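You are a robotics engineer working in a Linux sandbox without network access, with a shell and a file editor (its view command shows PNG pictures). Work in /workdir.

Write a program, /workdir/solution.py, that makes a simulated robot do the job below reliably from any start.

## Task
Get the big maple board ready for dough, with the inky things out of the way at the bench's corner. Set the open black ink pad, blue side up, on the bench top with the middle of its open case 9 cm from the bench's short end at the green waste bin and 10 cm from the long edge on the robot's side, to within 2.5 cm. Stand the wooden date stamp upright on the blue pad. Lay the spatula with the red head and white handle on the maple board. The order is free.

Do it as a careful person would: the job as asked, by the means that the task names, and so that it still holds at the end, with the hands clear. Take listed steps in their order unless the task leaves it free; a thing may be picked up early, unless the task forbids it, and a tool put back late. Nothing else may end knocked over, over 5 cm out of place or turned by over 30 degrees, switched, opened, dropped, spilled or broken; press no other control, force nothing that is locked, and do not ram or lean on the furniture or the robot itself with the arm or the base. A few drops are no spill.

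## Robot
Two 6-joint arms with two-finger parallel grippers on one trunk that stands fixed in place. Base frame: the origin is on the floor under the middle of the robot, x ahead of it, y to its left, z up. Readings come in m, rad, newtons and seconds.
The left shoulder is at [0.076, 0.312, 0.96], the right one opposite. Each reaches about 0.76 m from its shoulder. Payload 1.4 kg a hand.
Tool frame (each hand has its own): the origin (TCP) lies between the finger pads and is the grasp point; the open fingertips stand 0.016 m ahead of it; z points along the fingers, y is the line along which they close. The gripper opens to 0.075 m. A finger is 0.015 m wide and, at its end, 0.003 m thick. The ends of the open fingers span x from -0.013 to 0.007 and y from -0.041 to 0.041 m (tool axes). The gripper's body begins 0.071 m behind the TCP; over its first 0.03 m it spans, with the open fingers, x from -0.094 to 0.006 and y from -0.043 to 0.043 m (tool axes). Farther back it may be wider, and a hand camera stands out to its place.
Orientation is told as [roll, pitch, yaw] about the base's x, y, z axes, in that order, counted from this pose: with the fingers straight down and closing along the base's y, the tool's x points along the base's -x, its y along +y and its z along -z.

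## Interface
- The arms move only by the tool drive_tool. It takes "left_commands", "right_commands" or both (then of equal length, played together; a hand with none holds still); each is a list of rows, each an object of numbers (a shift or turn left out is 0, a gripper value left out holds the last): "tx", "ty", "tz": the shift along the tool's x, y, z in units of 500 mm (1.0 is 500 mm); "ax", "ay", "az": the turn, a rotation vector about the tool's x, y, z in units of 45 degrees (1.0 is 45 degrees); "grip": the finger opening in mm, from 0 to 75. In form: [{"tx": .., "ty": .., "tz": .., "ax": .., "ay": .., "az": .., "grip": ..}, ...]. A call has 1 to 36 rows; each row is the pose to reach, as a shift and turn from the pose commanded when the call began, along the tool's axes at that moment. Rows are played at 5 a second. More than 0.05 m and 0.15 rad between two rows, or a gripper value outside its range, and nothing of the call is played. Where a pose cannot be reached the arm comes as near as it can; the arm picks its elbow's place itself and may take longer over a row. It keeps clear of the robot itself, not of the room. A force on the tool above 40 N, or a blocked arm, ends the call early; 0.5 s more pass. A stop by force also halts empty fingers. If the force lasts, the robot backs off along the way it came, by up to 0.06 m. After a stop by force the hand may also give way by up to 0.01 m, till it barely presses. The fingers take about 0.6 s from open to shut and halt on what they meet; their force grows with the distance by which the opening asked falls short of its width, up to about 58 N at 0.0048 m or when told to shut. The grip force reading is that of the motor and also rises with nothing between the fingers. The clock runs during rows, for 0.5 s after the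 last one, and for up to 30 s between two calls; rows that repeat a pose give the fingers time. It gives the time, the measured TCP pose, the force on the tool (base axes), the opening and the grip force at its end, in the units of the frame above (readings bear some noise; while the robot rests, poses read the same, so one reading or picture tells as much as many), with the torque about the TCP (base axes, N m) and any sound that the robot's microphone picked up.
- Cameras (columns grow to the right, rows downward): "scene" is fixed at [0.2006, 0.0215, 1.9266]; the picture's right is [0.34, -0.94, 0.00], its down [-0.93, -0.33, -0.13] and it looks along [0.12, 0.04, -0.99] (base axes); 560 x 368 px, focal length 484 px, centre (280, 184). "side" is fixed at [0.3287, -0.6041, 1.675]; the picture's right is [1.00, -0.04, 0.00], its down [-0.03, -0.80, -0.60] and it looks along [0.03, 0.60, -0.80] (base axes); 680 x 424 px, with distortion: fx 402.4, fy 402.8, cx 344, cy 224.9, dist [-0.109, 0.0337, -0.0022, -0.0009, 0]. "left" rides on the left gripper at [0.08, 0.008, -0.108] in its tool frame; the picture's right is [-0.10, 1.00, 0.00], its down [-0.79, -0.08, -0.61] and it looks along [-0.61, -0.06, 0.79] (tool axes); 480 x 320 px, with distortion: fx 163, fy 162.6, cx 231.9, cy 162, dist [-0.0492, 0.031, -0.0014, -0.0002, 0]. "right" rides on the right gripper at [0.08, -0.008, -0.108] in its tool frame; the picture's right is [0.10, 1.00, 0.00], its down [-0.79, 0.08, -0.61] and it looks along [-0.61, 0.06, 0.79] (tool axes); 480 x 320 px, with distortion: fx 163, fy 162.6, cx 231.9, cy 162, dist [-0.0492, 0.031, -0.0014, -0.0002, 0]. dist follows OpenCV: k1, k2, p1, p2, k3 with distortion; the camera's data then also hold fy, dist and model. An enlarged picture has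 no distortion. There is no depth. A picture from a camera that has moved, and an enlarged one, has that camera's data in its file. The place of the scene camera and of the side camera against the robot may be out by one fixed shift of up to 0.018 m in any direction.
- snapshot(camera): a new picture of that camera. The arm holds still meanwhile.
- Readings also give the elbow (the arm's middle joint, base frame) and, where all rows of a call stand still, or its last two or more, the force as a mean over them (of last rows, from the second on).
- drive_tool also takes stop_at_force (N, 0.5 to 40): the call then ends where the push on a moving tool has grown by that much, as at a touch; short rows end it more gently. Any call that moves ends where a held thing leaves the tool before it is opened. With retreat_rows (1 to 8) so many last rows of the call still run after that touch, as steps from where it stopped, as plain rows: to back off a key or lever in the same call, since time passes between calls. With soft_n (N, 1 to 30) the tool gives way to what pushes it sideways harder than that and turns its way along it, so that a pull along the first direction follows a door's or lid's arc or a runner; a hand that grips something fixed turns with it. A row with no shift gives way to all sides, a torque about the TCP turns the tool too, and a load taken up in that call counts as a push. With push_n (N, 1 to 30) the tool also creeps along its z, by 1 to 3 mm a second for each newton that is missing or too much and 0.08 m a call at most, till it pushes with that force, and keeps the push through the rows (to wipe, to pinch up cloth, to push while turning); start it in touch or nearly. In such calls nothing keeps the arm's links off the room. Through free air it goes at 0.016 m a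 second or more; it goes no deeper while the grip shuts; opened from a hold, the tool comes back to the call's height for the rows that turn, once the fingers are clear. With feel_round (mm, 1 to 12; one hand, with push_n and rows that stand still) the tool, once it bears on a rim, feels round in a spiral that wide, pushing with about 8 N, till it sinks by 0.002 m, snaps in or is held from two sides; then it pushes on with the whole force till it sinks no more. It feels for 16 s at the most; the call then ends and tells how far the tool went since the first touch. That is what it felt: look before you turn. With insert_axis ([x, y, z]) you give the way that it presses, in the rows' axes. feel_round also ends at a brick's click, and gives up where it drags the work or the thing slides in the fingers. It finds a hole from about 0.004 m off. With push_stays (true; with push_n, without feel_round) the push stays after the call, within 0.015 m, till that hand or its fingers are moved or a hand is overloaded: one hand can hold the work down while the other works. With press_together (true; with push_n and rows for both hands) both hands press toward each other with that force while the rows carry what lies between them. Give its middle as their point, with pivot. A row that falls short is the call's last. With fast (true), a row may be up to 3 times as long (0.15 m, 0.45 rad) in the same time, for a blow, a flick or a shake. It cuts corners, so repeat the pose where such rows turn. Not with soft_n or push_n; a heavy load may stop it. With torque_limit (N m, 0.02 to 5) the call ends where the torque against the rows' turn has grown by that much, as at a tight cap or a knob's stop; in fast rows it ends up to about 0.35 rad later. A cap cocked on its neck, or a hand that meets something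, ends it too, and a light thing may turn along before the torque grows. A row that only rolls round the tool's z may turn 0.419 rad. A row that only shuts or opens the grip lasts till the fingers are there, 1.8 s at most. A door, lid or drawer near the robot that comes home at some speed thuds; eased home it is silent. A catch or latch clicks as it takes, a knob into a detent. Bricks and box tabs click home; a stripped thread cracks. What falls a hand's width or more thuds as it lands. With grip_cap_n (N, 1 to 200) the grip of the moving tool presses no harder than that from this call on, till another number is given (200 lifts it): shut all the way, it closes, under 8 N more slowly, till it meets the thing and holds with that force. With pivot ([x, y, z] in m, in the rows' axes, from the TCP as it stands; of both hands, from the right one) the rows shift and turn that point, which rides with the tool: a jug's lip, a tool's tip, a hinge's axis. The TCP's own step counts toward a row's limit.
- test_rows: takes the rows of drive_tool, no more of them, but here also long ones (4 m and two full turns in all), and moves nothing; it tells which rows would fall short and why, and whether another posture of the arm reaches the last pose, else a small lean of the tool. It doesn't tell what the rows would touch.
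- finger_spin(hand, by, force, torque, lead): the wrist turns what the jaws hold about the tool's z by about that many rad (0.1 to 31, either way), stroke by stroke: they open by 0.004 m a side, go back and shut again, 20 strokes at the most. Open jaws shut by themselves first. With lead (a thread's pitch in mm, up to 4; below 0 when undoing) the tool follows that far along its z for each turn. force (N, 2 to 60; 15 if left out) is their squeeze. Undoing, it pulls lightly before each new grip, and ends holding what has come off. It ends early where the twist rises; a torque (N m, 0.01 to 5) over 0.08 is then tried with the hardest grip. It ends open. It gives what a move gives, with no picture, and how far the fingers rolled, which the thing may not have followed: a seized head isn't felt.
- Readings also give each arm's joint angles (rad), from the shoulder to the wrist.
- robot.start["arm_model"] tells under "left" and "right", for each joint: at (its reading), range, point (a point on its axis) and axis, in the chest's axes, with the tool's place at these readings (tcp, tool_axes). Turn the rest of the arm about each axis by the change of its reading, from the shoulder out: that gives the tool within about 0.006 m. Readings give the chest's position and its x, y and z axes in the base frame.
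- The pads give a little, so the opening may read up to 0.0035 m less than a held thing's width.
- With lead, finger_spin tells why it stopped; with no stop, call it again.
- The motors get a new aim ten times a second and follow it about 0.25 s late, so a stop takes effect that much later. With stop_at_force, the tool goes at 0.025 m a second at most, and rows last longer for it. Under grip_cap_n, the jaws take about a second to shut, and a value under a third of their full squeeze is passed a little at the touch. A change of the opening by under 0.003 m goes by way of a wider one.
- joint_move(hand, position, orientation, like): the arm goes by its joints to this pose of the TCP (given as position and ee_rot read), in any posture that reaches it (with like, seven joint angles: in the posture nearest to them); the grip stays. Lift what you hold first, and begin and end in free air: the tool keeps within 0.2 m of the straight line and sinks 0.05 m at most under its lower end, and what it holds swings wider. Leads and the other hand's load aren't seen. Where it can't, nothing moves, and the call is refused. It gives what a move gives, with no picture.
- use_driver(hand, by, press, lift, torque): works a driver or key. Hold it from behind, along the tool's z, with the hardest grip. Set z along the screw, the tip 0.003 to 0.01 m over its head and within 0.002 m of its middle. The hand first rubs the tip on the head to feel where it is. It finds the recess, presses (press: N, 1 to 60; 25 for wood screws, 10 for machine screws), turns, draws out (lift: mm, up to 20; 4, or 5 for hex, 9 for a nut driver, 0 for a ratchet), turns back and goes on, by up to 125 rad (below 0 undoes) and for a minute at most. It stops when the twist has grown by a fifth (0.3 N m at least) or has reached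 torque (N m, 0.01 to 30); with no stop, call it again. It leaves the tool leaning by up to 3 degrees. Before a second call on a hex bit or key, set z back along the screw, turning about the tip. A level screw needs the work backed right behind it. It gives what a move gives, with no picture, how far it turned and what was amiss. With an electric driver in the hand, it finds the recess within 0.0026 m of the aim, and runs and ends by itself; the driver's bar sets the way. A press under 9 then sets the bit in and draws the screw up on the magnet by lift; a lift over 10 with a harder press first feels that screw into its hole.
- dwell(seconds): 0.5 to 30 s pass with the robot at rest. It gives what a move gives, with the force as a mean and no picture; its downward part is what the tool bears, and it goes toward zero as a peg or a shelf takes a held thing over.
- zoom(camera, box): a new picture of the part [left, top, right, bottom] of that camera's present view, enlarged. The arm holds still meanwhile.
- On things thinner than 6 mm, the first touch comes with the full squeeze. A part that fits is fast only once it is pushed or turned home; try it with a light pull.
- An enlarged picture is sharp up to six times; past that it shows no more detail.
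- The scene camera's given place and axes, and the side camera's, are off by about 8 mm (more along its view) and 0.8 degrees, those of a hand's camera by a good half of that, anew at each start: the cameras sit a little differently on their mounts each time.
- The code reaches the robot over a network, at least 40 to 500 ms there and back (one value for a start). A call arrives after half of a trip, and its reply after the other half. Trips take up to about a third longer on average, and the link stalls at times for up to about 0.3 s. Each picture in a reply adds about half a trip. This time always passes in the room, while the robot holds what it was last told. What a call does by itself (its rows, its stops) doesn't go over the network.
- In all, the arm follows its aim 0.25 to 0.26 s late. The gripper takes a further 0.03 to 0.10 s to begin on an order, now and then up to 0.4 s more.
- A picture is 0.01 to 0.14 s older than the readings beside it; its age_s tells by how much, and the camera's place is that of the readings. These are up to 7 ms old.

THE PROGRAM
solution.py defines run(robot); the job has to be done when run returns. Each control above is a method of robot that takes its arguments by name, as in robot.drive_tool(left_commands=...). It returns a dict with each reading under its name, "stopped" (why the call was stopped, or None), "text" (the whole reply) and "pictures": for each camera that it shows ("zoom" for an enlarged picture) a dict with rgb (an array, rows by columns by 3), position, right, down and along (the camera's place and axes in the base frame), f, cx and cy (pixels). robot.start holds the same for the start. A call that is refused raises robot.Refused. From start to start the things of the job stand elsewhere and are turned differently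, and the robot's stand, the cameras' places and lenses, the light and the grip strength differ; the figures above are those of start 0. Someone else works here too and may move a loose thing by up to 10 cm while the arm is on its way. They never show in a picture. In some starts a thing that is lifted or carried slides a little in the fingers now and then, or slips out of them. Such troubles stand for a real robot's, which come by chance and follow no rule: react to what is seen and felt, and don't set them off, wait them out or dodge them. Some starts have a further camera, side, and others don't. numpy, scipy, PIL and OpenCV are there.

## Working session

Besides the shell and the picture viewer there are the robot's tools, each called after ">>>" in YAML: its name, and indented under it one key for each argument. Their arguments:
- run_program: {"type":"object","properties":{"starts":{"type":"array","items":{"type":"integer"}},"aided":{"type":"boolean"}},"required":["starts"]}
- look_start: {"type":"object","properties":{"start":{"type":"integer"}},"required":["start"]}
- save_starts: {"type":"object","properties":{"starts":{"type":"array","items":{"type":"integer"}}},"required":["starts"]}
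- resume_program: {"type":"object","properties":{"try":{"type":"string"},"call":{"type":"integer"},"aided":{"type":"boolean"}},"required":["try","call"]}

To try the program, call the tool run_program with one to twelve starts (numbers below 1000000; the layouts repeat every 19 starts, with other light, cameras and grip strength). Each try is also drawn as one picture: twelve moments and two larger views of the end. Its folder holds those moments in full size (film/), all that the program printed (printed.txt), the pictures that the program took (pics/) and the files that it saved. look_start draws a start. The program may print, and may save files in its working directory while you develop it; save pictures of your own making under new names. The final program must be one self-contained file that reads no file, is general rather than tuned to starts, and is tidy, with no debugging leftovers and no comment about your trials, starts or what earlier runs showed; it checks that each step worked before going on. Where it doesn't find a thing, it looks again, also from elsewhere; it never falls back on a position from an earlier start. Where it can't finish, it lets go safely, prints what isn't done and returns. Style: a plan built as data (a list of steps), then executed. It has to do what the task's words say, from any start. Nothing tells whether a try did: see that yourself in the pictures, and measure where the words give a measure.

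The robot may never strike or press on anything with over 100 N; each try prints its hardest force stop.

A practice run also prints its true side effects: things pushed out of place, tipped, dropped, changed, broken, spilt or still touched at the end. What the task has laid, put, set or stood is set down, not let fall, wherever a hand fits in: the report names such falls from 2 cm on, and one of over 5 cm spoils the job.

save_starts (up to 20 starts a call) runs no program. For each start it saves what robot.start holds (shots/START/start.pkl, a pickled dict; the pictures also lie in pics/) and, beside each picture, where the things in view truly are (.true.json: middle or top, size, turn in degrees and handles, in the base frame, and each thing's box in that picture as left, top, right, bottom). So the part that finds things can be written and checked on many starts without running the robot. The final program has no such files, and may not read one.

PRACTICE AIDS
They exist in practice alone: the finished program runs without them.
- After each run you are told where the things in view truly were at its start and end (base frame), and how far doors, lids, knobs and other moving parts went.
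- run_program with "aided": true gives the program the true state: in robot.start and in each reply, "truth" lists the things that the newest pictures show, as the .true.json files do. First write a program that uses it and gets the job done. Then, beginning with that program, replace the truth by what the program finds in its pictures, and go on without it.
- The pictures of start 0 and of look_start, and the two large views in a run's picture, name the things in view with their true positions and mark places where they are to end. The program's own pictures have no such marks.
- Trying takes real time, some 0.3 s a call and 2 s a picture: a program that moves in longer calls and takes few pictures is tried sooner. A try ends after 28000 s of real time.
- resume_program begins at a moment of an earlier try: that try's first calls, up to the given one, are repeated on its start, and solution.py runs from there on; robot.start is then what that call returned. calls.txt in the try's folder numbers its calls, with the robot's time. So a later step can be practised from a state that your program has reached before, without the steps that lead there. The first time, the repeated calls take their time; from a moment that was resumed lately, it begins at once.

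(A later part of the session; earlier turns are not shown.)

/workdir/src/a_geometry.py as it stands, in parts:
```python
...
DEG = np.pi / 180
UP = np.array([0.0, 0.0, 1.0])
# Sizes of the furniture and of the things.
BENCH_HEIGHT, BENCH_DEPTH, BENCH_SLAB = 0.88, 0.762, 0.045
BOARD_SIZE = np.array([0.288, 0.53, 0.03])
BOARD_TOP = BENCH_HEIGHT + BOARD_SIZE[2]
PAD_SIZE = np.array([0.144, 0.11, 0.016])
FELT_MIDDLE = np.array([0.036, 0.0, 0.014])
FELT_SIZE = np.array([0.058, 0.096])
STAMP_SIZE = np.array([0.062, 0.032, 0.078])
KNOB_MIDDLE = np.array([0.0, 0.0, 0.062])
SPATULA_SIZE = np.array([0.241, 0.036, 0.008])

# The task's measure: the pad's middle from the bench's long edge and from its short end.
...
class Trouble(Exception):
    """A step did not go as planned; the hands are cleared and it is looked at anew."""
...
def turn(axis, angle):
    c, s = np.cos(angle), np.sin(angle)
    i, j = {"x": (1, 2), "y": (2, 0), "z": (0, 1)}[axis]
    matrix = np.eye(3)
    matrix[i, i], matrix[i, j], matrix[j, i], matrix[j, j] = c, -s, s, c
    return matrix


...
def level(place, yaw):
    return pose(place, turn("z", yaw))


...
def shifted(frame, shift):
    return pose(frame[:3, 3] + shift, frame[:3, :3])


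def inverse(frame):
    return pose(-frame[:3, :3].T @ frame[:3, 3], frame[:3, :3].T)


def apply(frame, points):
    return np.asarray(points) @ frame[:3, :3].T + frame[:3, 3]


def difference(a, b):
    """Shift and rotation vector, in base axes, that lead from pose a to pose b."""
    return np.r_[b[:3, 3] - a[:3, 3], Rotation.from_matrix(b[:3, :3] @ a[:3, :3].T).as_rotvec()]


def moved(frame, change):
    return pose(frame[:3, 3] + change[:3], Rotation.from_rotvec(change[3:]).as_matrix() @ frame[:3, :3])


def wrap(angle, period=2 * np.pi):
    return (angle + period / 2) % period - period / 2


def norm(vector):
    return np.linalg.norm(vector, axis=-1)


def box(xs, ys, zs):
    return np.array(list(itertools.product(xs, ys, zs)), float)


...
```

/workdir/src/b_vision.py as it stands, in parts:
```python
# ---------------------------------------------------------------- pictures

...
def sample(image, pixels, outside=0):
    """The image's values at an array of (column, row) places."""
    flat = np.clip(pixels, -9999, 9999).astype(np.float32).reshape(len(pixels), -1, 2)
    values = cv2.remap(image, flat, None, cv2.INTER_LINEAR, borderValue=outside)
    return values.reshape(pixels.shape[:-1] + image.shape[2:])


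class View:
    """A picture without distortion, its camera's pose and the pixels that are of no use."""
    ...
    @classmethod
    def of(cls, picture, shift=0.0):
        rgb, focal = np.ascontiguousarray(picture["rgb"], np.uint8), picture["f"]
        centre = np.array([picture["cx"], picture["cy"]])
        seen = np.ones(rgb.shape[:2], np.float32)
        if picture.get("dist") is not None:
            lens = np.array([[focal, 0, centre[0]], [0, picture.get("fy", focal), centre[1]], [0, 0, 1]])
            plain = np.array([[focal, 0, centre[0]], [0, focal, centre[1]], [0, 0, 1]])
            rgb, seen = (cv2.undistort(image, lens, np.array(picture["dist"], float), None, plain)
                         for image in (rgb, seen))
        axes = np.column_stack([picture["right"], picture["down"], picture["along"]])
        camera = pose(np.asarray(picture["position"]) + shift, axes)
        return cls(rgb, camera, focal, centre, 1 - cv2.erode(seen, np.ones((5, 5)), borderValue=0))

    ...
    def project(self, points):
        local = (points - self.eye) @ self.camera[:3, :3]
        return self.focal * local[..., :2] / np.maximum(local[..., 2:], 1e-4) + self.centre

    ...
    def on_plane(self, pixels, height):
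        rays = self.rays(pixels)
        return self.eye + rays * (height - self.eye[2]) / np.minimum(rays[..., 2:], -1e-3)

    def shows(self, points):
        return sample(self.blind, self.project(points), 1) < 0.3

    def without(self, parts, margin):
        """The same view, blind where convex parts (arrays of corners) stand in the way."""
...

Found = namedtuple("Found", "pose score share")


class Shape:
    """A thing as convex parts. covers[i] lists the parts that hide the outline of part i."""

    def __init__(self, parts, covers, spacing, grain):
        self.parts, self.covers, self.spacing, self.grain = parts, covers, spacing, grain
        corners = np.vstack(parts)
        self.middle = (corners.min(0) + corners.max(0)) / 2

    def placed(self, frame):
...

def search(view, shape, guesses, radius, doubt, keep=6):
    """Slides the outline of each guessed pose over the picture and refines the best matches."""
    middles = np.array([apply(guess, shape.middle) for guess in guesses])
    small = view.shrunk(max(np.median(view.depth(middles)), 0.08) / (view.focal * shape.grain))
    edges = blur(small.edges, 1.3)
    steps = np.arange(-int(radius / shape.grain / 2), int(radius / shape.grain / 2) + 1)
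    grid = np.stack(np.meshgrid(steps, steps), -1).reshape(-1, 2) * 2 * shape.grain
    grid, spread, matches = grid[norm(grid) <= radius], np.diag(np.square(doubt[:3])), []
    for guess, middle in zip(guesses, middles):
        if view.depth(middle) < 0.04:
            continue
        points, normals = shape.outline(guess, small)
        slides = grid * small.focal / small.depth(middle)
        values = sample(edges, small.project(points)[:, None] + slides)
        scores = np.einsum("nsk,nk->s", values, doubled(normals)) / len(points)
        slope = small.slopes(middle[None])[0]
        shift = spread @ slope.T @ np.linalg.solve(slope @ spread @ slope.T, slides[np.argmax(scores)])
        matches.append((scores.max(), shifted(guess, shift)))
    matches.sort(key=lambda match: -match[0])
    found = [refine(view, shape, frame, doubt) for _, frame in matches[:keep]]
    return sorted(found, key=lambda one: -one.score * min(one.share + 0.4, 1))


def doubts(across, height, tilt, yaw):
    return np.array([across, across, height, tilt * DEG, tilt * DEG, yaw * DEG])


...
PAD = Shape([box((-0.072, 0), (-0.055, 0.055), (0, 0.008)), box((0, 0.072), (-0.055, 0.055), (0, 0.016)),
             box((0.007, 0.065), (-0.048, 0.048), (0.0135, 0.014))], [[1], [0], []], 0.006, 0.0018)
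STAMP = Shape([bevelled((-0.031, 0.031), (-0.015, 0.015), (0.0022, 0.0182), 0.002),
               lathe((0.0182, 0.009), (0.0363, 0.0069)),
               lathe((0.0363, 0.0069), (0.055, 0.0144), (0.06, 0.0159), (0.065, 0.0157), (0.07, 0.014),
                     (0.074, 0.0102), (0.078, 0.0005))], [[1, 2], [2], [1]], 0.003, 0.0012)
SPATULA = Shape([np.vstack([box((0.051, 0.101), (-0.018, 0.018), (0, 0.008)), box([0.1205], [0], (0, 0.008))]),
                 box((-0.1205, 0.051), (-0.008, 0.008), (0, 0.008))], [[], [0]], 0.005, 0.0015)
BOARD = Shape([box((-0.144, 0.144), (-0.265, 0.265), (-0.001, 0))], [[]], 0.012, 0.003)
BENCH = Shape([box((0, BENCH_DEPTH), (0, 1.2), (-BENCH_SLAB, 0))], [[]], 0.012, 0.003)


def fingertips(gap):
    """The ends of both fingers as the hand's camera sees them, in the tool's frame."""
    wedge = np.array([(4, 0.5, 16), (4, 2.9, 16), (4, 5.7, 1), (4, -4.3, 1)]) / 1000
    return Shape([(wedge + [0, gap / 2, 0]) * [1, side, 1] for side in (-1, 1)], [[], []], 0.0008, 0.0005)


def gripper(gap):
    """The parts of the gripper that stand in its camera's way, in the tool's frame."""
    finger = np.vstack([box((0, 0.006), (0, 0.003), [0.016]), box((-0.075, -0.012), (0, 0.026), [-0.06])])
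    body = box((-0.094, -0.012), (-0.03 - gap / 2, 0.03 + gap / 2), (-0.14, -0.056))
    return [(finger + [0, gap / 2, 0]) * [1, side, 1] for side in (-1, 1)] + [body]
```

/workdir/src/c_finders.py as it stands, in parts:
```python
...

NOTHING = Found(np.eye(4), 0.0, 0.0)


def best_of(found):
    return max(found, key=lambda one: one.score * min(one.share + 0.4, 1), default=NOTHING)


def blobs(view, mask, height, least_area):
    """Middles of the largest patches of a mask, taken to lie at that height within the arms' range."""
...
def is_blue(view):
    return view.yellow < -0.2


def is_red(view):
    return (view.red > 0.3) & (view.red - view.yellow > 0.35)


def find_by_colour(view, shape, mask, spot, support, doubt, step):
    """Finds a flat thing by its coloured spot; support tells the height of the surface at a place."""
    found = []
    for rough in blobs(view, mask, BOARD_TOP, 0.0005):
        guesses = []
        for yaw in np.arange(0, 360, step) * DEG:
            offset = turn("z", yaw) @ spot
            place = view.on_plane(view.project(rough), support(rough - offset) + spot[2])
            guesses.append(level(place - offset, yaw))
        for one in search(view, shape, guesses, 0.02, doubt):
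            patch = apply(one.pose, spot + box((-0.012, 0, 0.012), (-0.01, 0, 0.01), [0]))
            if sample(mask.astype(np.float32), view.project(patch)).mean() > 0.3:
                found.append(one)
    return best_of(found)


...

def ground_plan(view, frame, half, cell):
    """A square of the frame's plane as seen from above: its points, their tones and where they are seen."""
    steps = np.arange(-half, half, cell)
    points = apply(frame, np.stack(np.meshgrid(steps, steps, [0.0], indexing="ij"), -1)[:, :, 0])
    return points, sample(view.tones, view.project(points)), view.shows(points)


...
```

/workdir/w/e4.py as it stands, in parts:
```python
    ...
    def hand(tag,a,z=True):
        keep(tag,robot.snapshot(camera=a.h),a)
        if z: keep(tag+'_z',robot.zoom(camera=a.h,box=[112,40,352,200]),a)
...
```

```bash
cd /workdir && cp -r src w/src_v0 && python3 - <<'E'
s=open('src/b_vision.py').read()
s=s.replace('''    def of(cls, picture, shift=0.0):
''','''    def of(cls, picture, camera=None):
''').replace('''        axes = np.column_stack([picture["right"], picture["down"], picture["along"]])
        camera = pose(np.asarray(picture["position"]) + shift, axes)
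''','''        if camera is None:
            camera = pose(picture["position"], np.column_stack([picture[key] for key in ("right", "down", "along")]))
''')
s=s.replace('''BOARD = Shape([box((-0.144, 0.144), (-0.265, 0.265), (-0.001, 0))], [[]], 0.012, 0.003)
BENCH = Shape([box((0, BENCH_DEPTH), (0, 1.2), (-BENCH_SLAB, 0))], [[]], 0.012, 0.003)
''','')
s=s.replace('''        corners = np.vstack(parts)
        self.middle = (corners.min(0) + corners.max(0)) / 2
''','''        self.corners = np.vstack(parts)
        self.low, self.high = self.corners.min(0), self.corners.max(0)
        self.middle = (self.low + self.high) / 2
''')
s=s.replace('''def search(view, shape, guesses, radius, doubt, keep=6):
    """Slides the outline of each guessed pose over the picture and refines the best matches."""''','''def search(view, shape, guesses, radius, doubt, keep=6):
    """Slides the outline of each guessed pose over the picture; gives the best matches, refined."""''')
s=s.replace('''    return sorted(found, key=lambda one: -one.score * min(one.share + 0.4, 1))
''','''    return sorted(found, key=merit, reverse=True)
''')
s=s.replace('''Found = namedtuple("Found", "pose score share")
''','''Found = namedtuple("Found", "pose score share")
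NOTHING = Found(np.eye(4), 0.0, 0.0)


def merit(found):
    return found.score * min(found.share + 0.4, 1)


def best_of(found):
    return max(found, key=merit, default=NOTHING)
''')
open('src/b_vision.py','w').write(s)
s=open('src/c_finders.py').read()
s=s.replace('''NOTHING = Found(np.eye(4), 0.0, 0.0)


def best_of(found):
    return max(found, key=lambda one: one.score * min(one.share + 0.4, 1), default=NOTHING)


''','')
a=s.index('def find_by_colour');b=s.index('def ground_plan')
s=s[:a]+'''def find_by_colour(view, shape, mask, spot, size, support, doubt, step):
    """Finds a flat thing by its coloured spot; support tells the height of the surface at a place."""
    found, patch = [], spot + box(*np.outer(size, np.linspace(-0.4, 0.4, 5)), [0])
    for rough in blobs(view, mask, BOARD_TOP, 0.0005):
        guesses = []
        for yaw in np.arange(0, 360, step) * DEG:
            offset = turn("z", yaw) @ spot
            place = view.on_plane(view.project(rough), support(rough - offset) + spot[2])
            guesses.append(level(place - offset, yaw))
        found += [one for one in search(view, shape, guesses, 0.03, doubt)
                  if sample(mask.astype(np.float32), view.project(apply(one.pose, patch))).mean() > 0.2]
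    return best_of(found)


def find_pad(view, support, doubt, places):
    return find_by_colour(view, PAD, is_blue(view), FELT_MIDDLE, FELT_SIZE, support, doubt, 10)


def find_spatula(view, support, doubt, places):
    return find_by_colour(view, SPATULA, is_red(view), HEAD_MIDDLE, HEAD_SIZE, support, doubt, 3)


def find_stamp(view, support, doubt, places):
    """The stamp has the colour of the wood it stands on, so its outline is tried around each of the places."""
    found = []
    for place in places[view.shows(places)]:
        guesses = [level(place, yaw) for yaw in np.arange(0, 180, 15) * DEG]
        found += search(view, STAMP, guesses, 0.07, doubt, keep=2)
    return best_of(found)


'''+s[b:]
open('src/c_finders.py','w').write(s)
s=open('src/a_geometry.py').read()
s=s.replace("BENCH_HEIGHT, BENCH_DEPTH, BENCH_SLAB = 0.88, 0.762, 0.045","BENCH_HEIGHT = 0.88")
s=s.replace("PAD_SIZE = np.array([0.144, 0.11, 0.016])\n","").replace("STAMP_SIZE = np.array([0.062, 0.032, 0.078])\n","")
s=s.replace("SPATULA_SIZE = np.array([0.241, 0.036, 0.008])\n","HEAD_MIDDLE = np.array([0.081, 0.0, 0.008])\nHEAD_SIZE = np.array([0.05, 0.034])\n")
s=s.replace('''def wrap(angle''','''def apart(a, b, shift, angle):
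    """How many steps of that shift and angle lie between two poses."""
    change = difference(a, b)
    return max(norm(change[:3]) / shift, norm(change[3:]) / angle)


def line(a, b, step):
    count = max(int(np.ceil(apart(a, b, step, 4 * step))), 1)
    return [moved(a, difference(a, b) * k / count) for k in range(1, count + 1)]


def at_height(frame, height):
    return shifted(frame, UP * (height - frame[2, 3]))


def wrap(angle''')
open('src/a_geometry.py','w').write(s)
E
cat > src/d_arm.py <<'E'


# ---------------------------------------------------------------- cameras and arms

class Camera:
    """One of the robot's cameras; pose is where it is now taken to be."""

    def __init__(self, robot, name):
        self.robot, self.name = robot, name
        self.first = View.of(robot.start["pictures"][name])
        self.pose = self.first.camera

    def view(self):
        return View.of(self.robot.snapshot(camera=self.name)["pictures"][self.name], self.pose)

    def close_up(self, place, radius):
        local, size = apply(inverse(self.pose), place), np.array(self.first.blind.shape[::-1])
        half = np.minimum(size * radius * self.first.focal / local[2] / size[1], size / 2)
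        middle = np.clip(self.first.focal * local[:2] / local[2] + self.first.centre, half, size - half)
        reply = self.robot.zoom(camera=self.name, box=np.r_[middle - half, middle + half].astype(int).tolist())
        return View.of(reply["pictures"]["zoom"], self.pose)


DOWN = np.diag([-1.0, 1.0, -1.0])
FINGERTIP = np.array([0.004, 0.0, 0.016])
WIDE_OPEN = 0.075
SHOULDER, UPPER_ARM, FOREARM, WRIST = 0.02, 0.264, np.hypot(0.245, 0.06), 0.074
ELBOW_KINK, FULL_SPAN = np.arctan2(0.06, 0.245), 0.509
HAND = np.array([0.044, 0.0, 0.1663])
JOINT_LIMITS = np.array([[-2.55, -1.5, 0.1, -1.52, -1.4, -2.04], [2.55, 2.0, 2.9, 1.52, 1.4, 2.04]])
SAFE_HEIGHT = 1.05


def attitude(heading, lean, roll=0.0):
    """The tool's axes when the fingers lean from straight down toward that heading."""
    return turn("z", heading) @ turn("y", -lean) @ turn("z", roll) @ DOWN


class Arm:
    """Moves one arm. Its methods take true poses, which differ from the motors' readings by correction."""

    def __init__(self, robot, name):
        self.robot, self.name, self.side = robot, name, 1 if name == "left" else -1
        self.base = np.array([0.06, 0.3 * self.side, 0.96])
        self.correction, self.trim = np.zeros(6), np.zeros(6)
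        self.opening, self.parked = WIDE_OPEN, False
        self.read(robot.start)
        self.command = self.reading
        self.camera = Camera(robot, name)
        self.mount = inverse(self.reading) @ self.camera.pose

    def read(self, reply):
        axes = Rotation.from_euler("xyz", reply[f"{self.name}_ee_rot"]).as_matrix() @ DOWN
        self.reading, self.gap = pose(reply[f"{self.name}_position"], axes), reply[f"{self.name}_finger_gap"]

    @property
    def pose(self):
        return moved(self.reading, self.correction)

    def joints(self, frame):
        """The joint angles nearest to a pose as the motors reckon it, and how far it is from their limits."""
        wrist = apply(frame, -HAND) - self.base
        swing = np.arctan2(wrist[1], wrist[0])
        axes = turn("z", -swing) @ frame[:3, :3]
        pitch, aside = np.arctan2(-axes[2, 2], axes[0, 2]), np.arcsin(0.999999 * axes[1, 2])
        out, up = np.hypot(*wrist[:2]) - SHOULDER - WRIST * np.cos(pitch), wrist[2] + WRIST * np.sin(pitch)
        span = min(max(np.hypot(out, up), 0.1), FULL_SPAN)
        bend = np.arccos((span ** 2 - UPPER_ARM ** 2 - FOREARM ** 2) / (2 * UPPER_ARM * FOREARM))
        shoulder = np.arctan2(out, up) - np.arctan2(FOREARM * np.sin(bend), UPPER_ARM + FOREARM * np.cos(bend))
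        rest = (turn("y", pitch) @ turn("z", aside)).T @ axes
        angles = np.array([swing, shoulder, bend + ELBOW_KINK, pitch - shoulder - bend - ELBOW_KINK + np.pi / 2,
                           aside, np.arctan2(rest[2, 1], rest[1, 1])])
        reserve = min(*(angles - JOINT_LIMITS[0]), *(JOINT_LIMITS[1] - angles), 6 * (FULL_SPAN - np.hypot(out, up)))
        return np.clip(angles, *JOINT_LIMITS), reserve

    def tool_at(self, angles):
        swing, shoulder, elbow, wrist, aside, roll = angles
        forearm, pitch = shoulder + elbow - ELBOW_KINK, shoulder + elbow + wrist - np.pi / 2
        out = SHOULDER + UPPER_ARM * np.sin(shoulder) + FOREARM * np.sin(forearm) + WRIST * np.cos(pitch)
        up = UPPER_ARM * np.cos(shoulder) + FOREARM * np.cos(forearm) - WRIST * np.sin(pitch)
        axes = turn("z", swing) @ turn("y", pitch) @ turn("z", aside) @ turn("x", roll) @ turn("y", np.pi / 2)
        return pose(self.base + turn("z", swing) @ [out, 0, up] + axes @ HAND, axes)

    def reserve(self, frame):
        return self.joints(moved(frame, -self.correction))[1]

    def bearing(self, frame):
        return np.arctan2(frame[1, 3] - self.base[1], frame[0, 3] - self.base[0])

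    def within_reach(self, frame):
        """The pose itself, or where that is too far, one that leans outward and is drawn in."""
        outward = turn("z", self.bearing(frame))[:, 0]
        others = [moved(frame, k * np.r_[-0.003 * outward, np.cross(outward, UP) * DEG]) for k in range(30)]
        return max(others, key=lambda other: min(self.reserve(other), 0.03))

    def play(self, postures):
        """Drives through lists of joint angles, one row each."""
        frames, units = [self.tool_at(angles) for angles in postures], np.repeat([0.5, 45 * DEG], 3)
        for first in range(0, len(frames), 36):
            part = frames[first:first + 36]
            changes = [difference(np.eye(4), inverse(self.command) @ frame) / units for frame in part]
            rows = [dict(zip(("tx", "ty", "tz", "ax", "ay", "az"), change.tolist()), grip=1000 * float(self.opening))
                    for change in changes]
            reply = self.robot.drive_tool(**{f"{self.name}_commands": rows})
            self.read(reply)
            self.command, self.parked = self.reading if reply["stopped"] else part[-1], False
            if reply["stopped"]:
                raise Trouble(f"the {self.name} arm stopped: {reply['stopped']}")

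    def follow(self, frames, step):
        """Goes in straight lines through the poses, by so much a row."""
        way = [self.command]
        for frame in frames:
            way += line(way[-1], moved(moved(frame, -self.correction), self.trim), step)
        self.play([self.joints(frame)[0] for frame in way[1:] + way[-1:]])

    def go(self, target, step=0.015, within=None):
        """Goes straight to the pose; given within, it makes up for sag and friction till it is that near."""
        self.follow([target], step)
        for _ in range(4 if within else 0):
            if apart(self.pose, target, within, 12 * within) < 1:
                break
            self.adjust(0.9 * difference(self.pose, target))
            self.follow([target], step)

    def adjust(self, change):
        limit = np.repeat([0.02, 0.08], 3)
        self.trim = np.clip(self.trim + change, -limit, limit)

    def swing(self, *targets):
        """Goes through the poses by turning all joints evenly."""
        way, self.trim = [self.joints(self.command)[0]], np.zeros(6)
        for target in targets:
            angles = self.joints(moved(target, -self.correction))[0]
            fine = [self.tool_at(between) for between in np.linspace(way[-1], angles, 21)]
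            rows = 20 * max(apart(a, b, 0.04, 0.135) for a, b in zip(fine, fine[1:]))
            way += list(np.linspace(way[-1], angles, int(rows) + 2)[1:])
        self.play(way[1:] + way[-1:])

    def set_fingers(self, opening):
        self.opening = opening
        self.play([self.joints(self.command)[0]] * 4)

    def touch_down(self, target, beyond):
        """Sinks toward the pose until the tool is held up, at most so far beyond it, and eases off there."""
        height = min(self.pose[2, 3] - 0.007, target[2, 3] + beyond)
        self.go(at_height(target, height), 0.005)
        free_lag = self.pose[2, 3] - height
        while self.pose[2, 3] - height < free_lag + 0.007:
            if self.pose[2, 3] < target[2, 3] - beyond:
                raise Trouble(f"the {self.name} hand felt nothing beneath it")
            height -= 0.004
            self.adjust(0.4 * difference(self.pose, target) * [1, 1, 0, 0, 0, 0])
            self.go(at_height(target, height), 0.005)

    def rise(self, height=SAFE_HEIGHT):
        """Straight up off the surface, then on to a height where the hand clears everything."""
        if self.pose[2, 3] < height - 0.015:
            clear = at_height(self.pose, min(self.pose[2, 3] + 0.05, height))
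            self.follow([self.within_reach(clear), self.within_reach(at_height(clear, height))], 0.02)

    def drawn_in(self, bearing):
        return pose(self.base + turn("z", bearing) @ [0.26, 0, 0.11], attitude(bearing, 22 * DEG))

    def park(self, bearing=110 * DEG):
        self.rise()
        self.swing(self.drawn_in(self.bearing(self.pose)), self.drawn_in(self.side * bearing))
        self.parked = True

    def view(self):
        self.camera.pose = self.pose @ self.mount
        return self.camera.view().without([apply(self.pose, part) for part in gripper(self.gap)], 0.0015)

    def find_fingers(self):
        """Tells from where the fingertips show how the camera sits on the hand."""
        tips, self.camera.pose = fingertips(self.gap), self.mount
        view = self.camera.close_up(tips.middle, 0.044)
        guesses = [pose(k * view.camera[:3, 2]) for k in np.linspace(-0.012, 0.012, 7)]
        found = best_of(search(view, tips, guesses, 0.013, doubts(0.005, 0.005, 0.5, 0.5)))
        if found.score > 0.55:
            self.mount = shifted(self.mount, tips.middle - apply(found.pose, tips.middle))
        return found.score > 0.55
E
```

```text
(no output)
```

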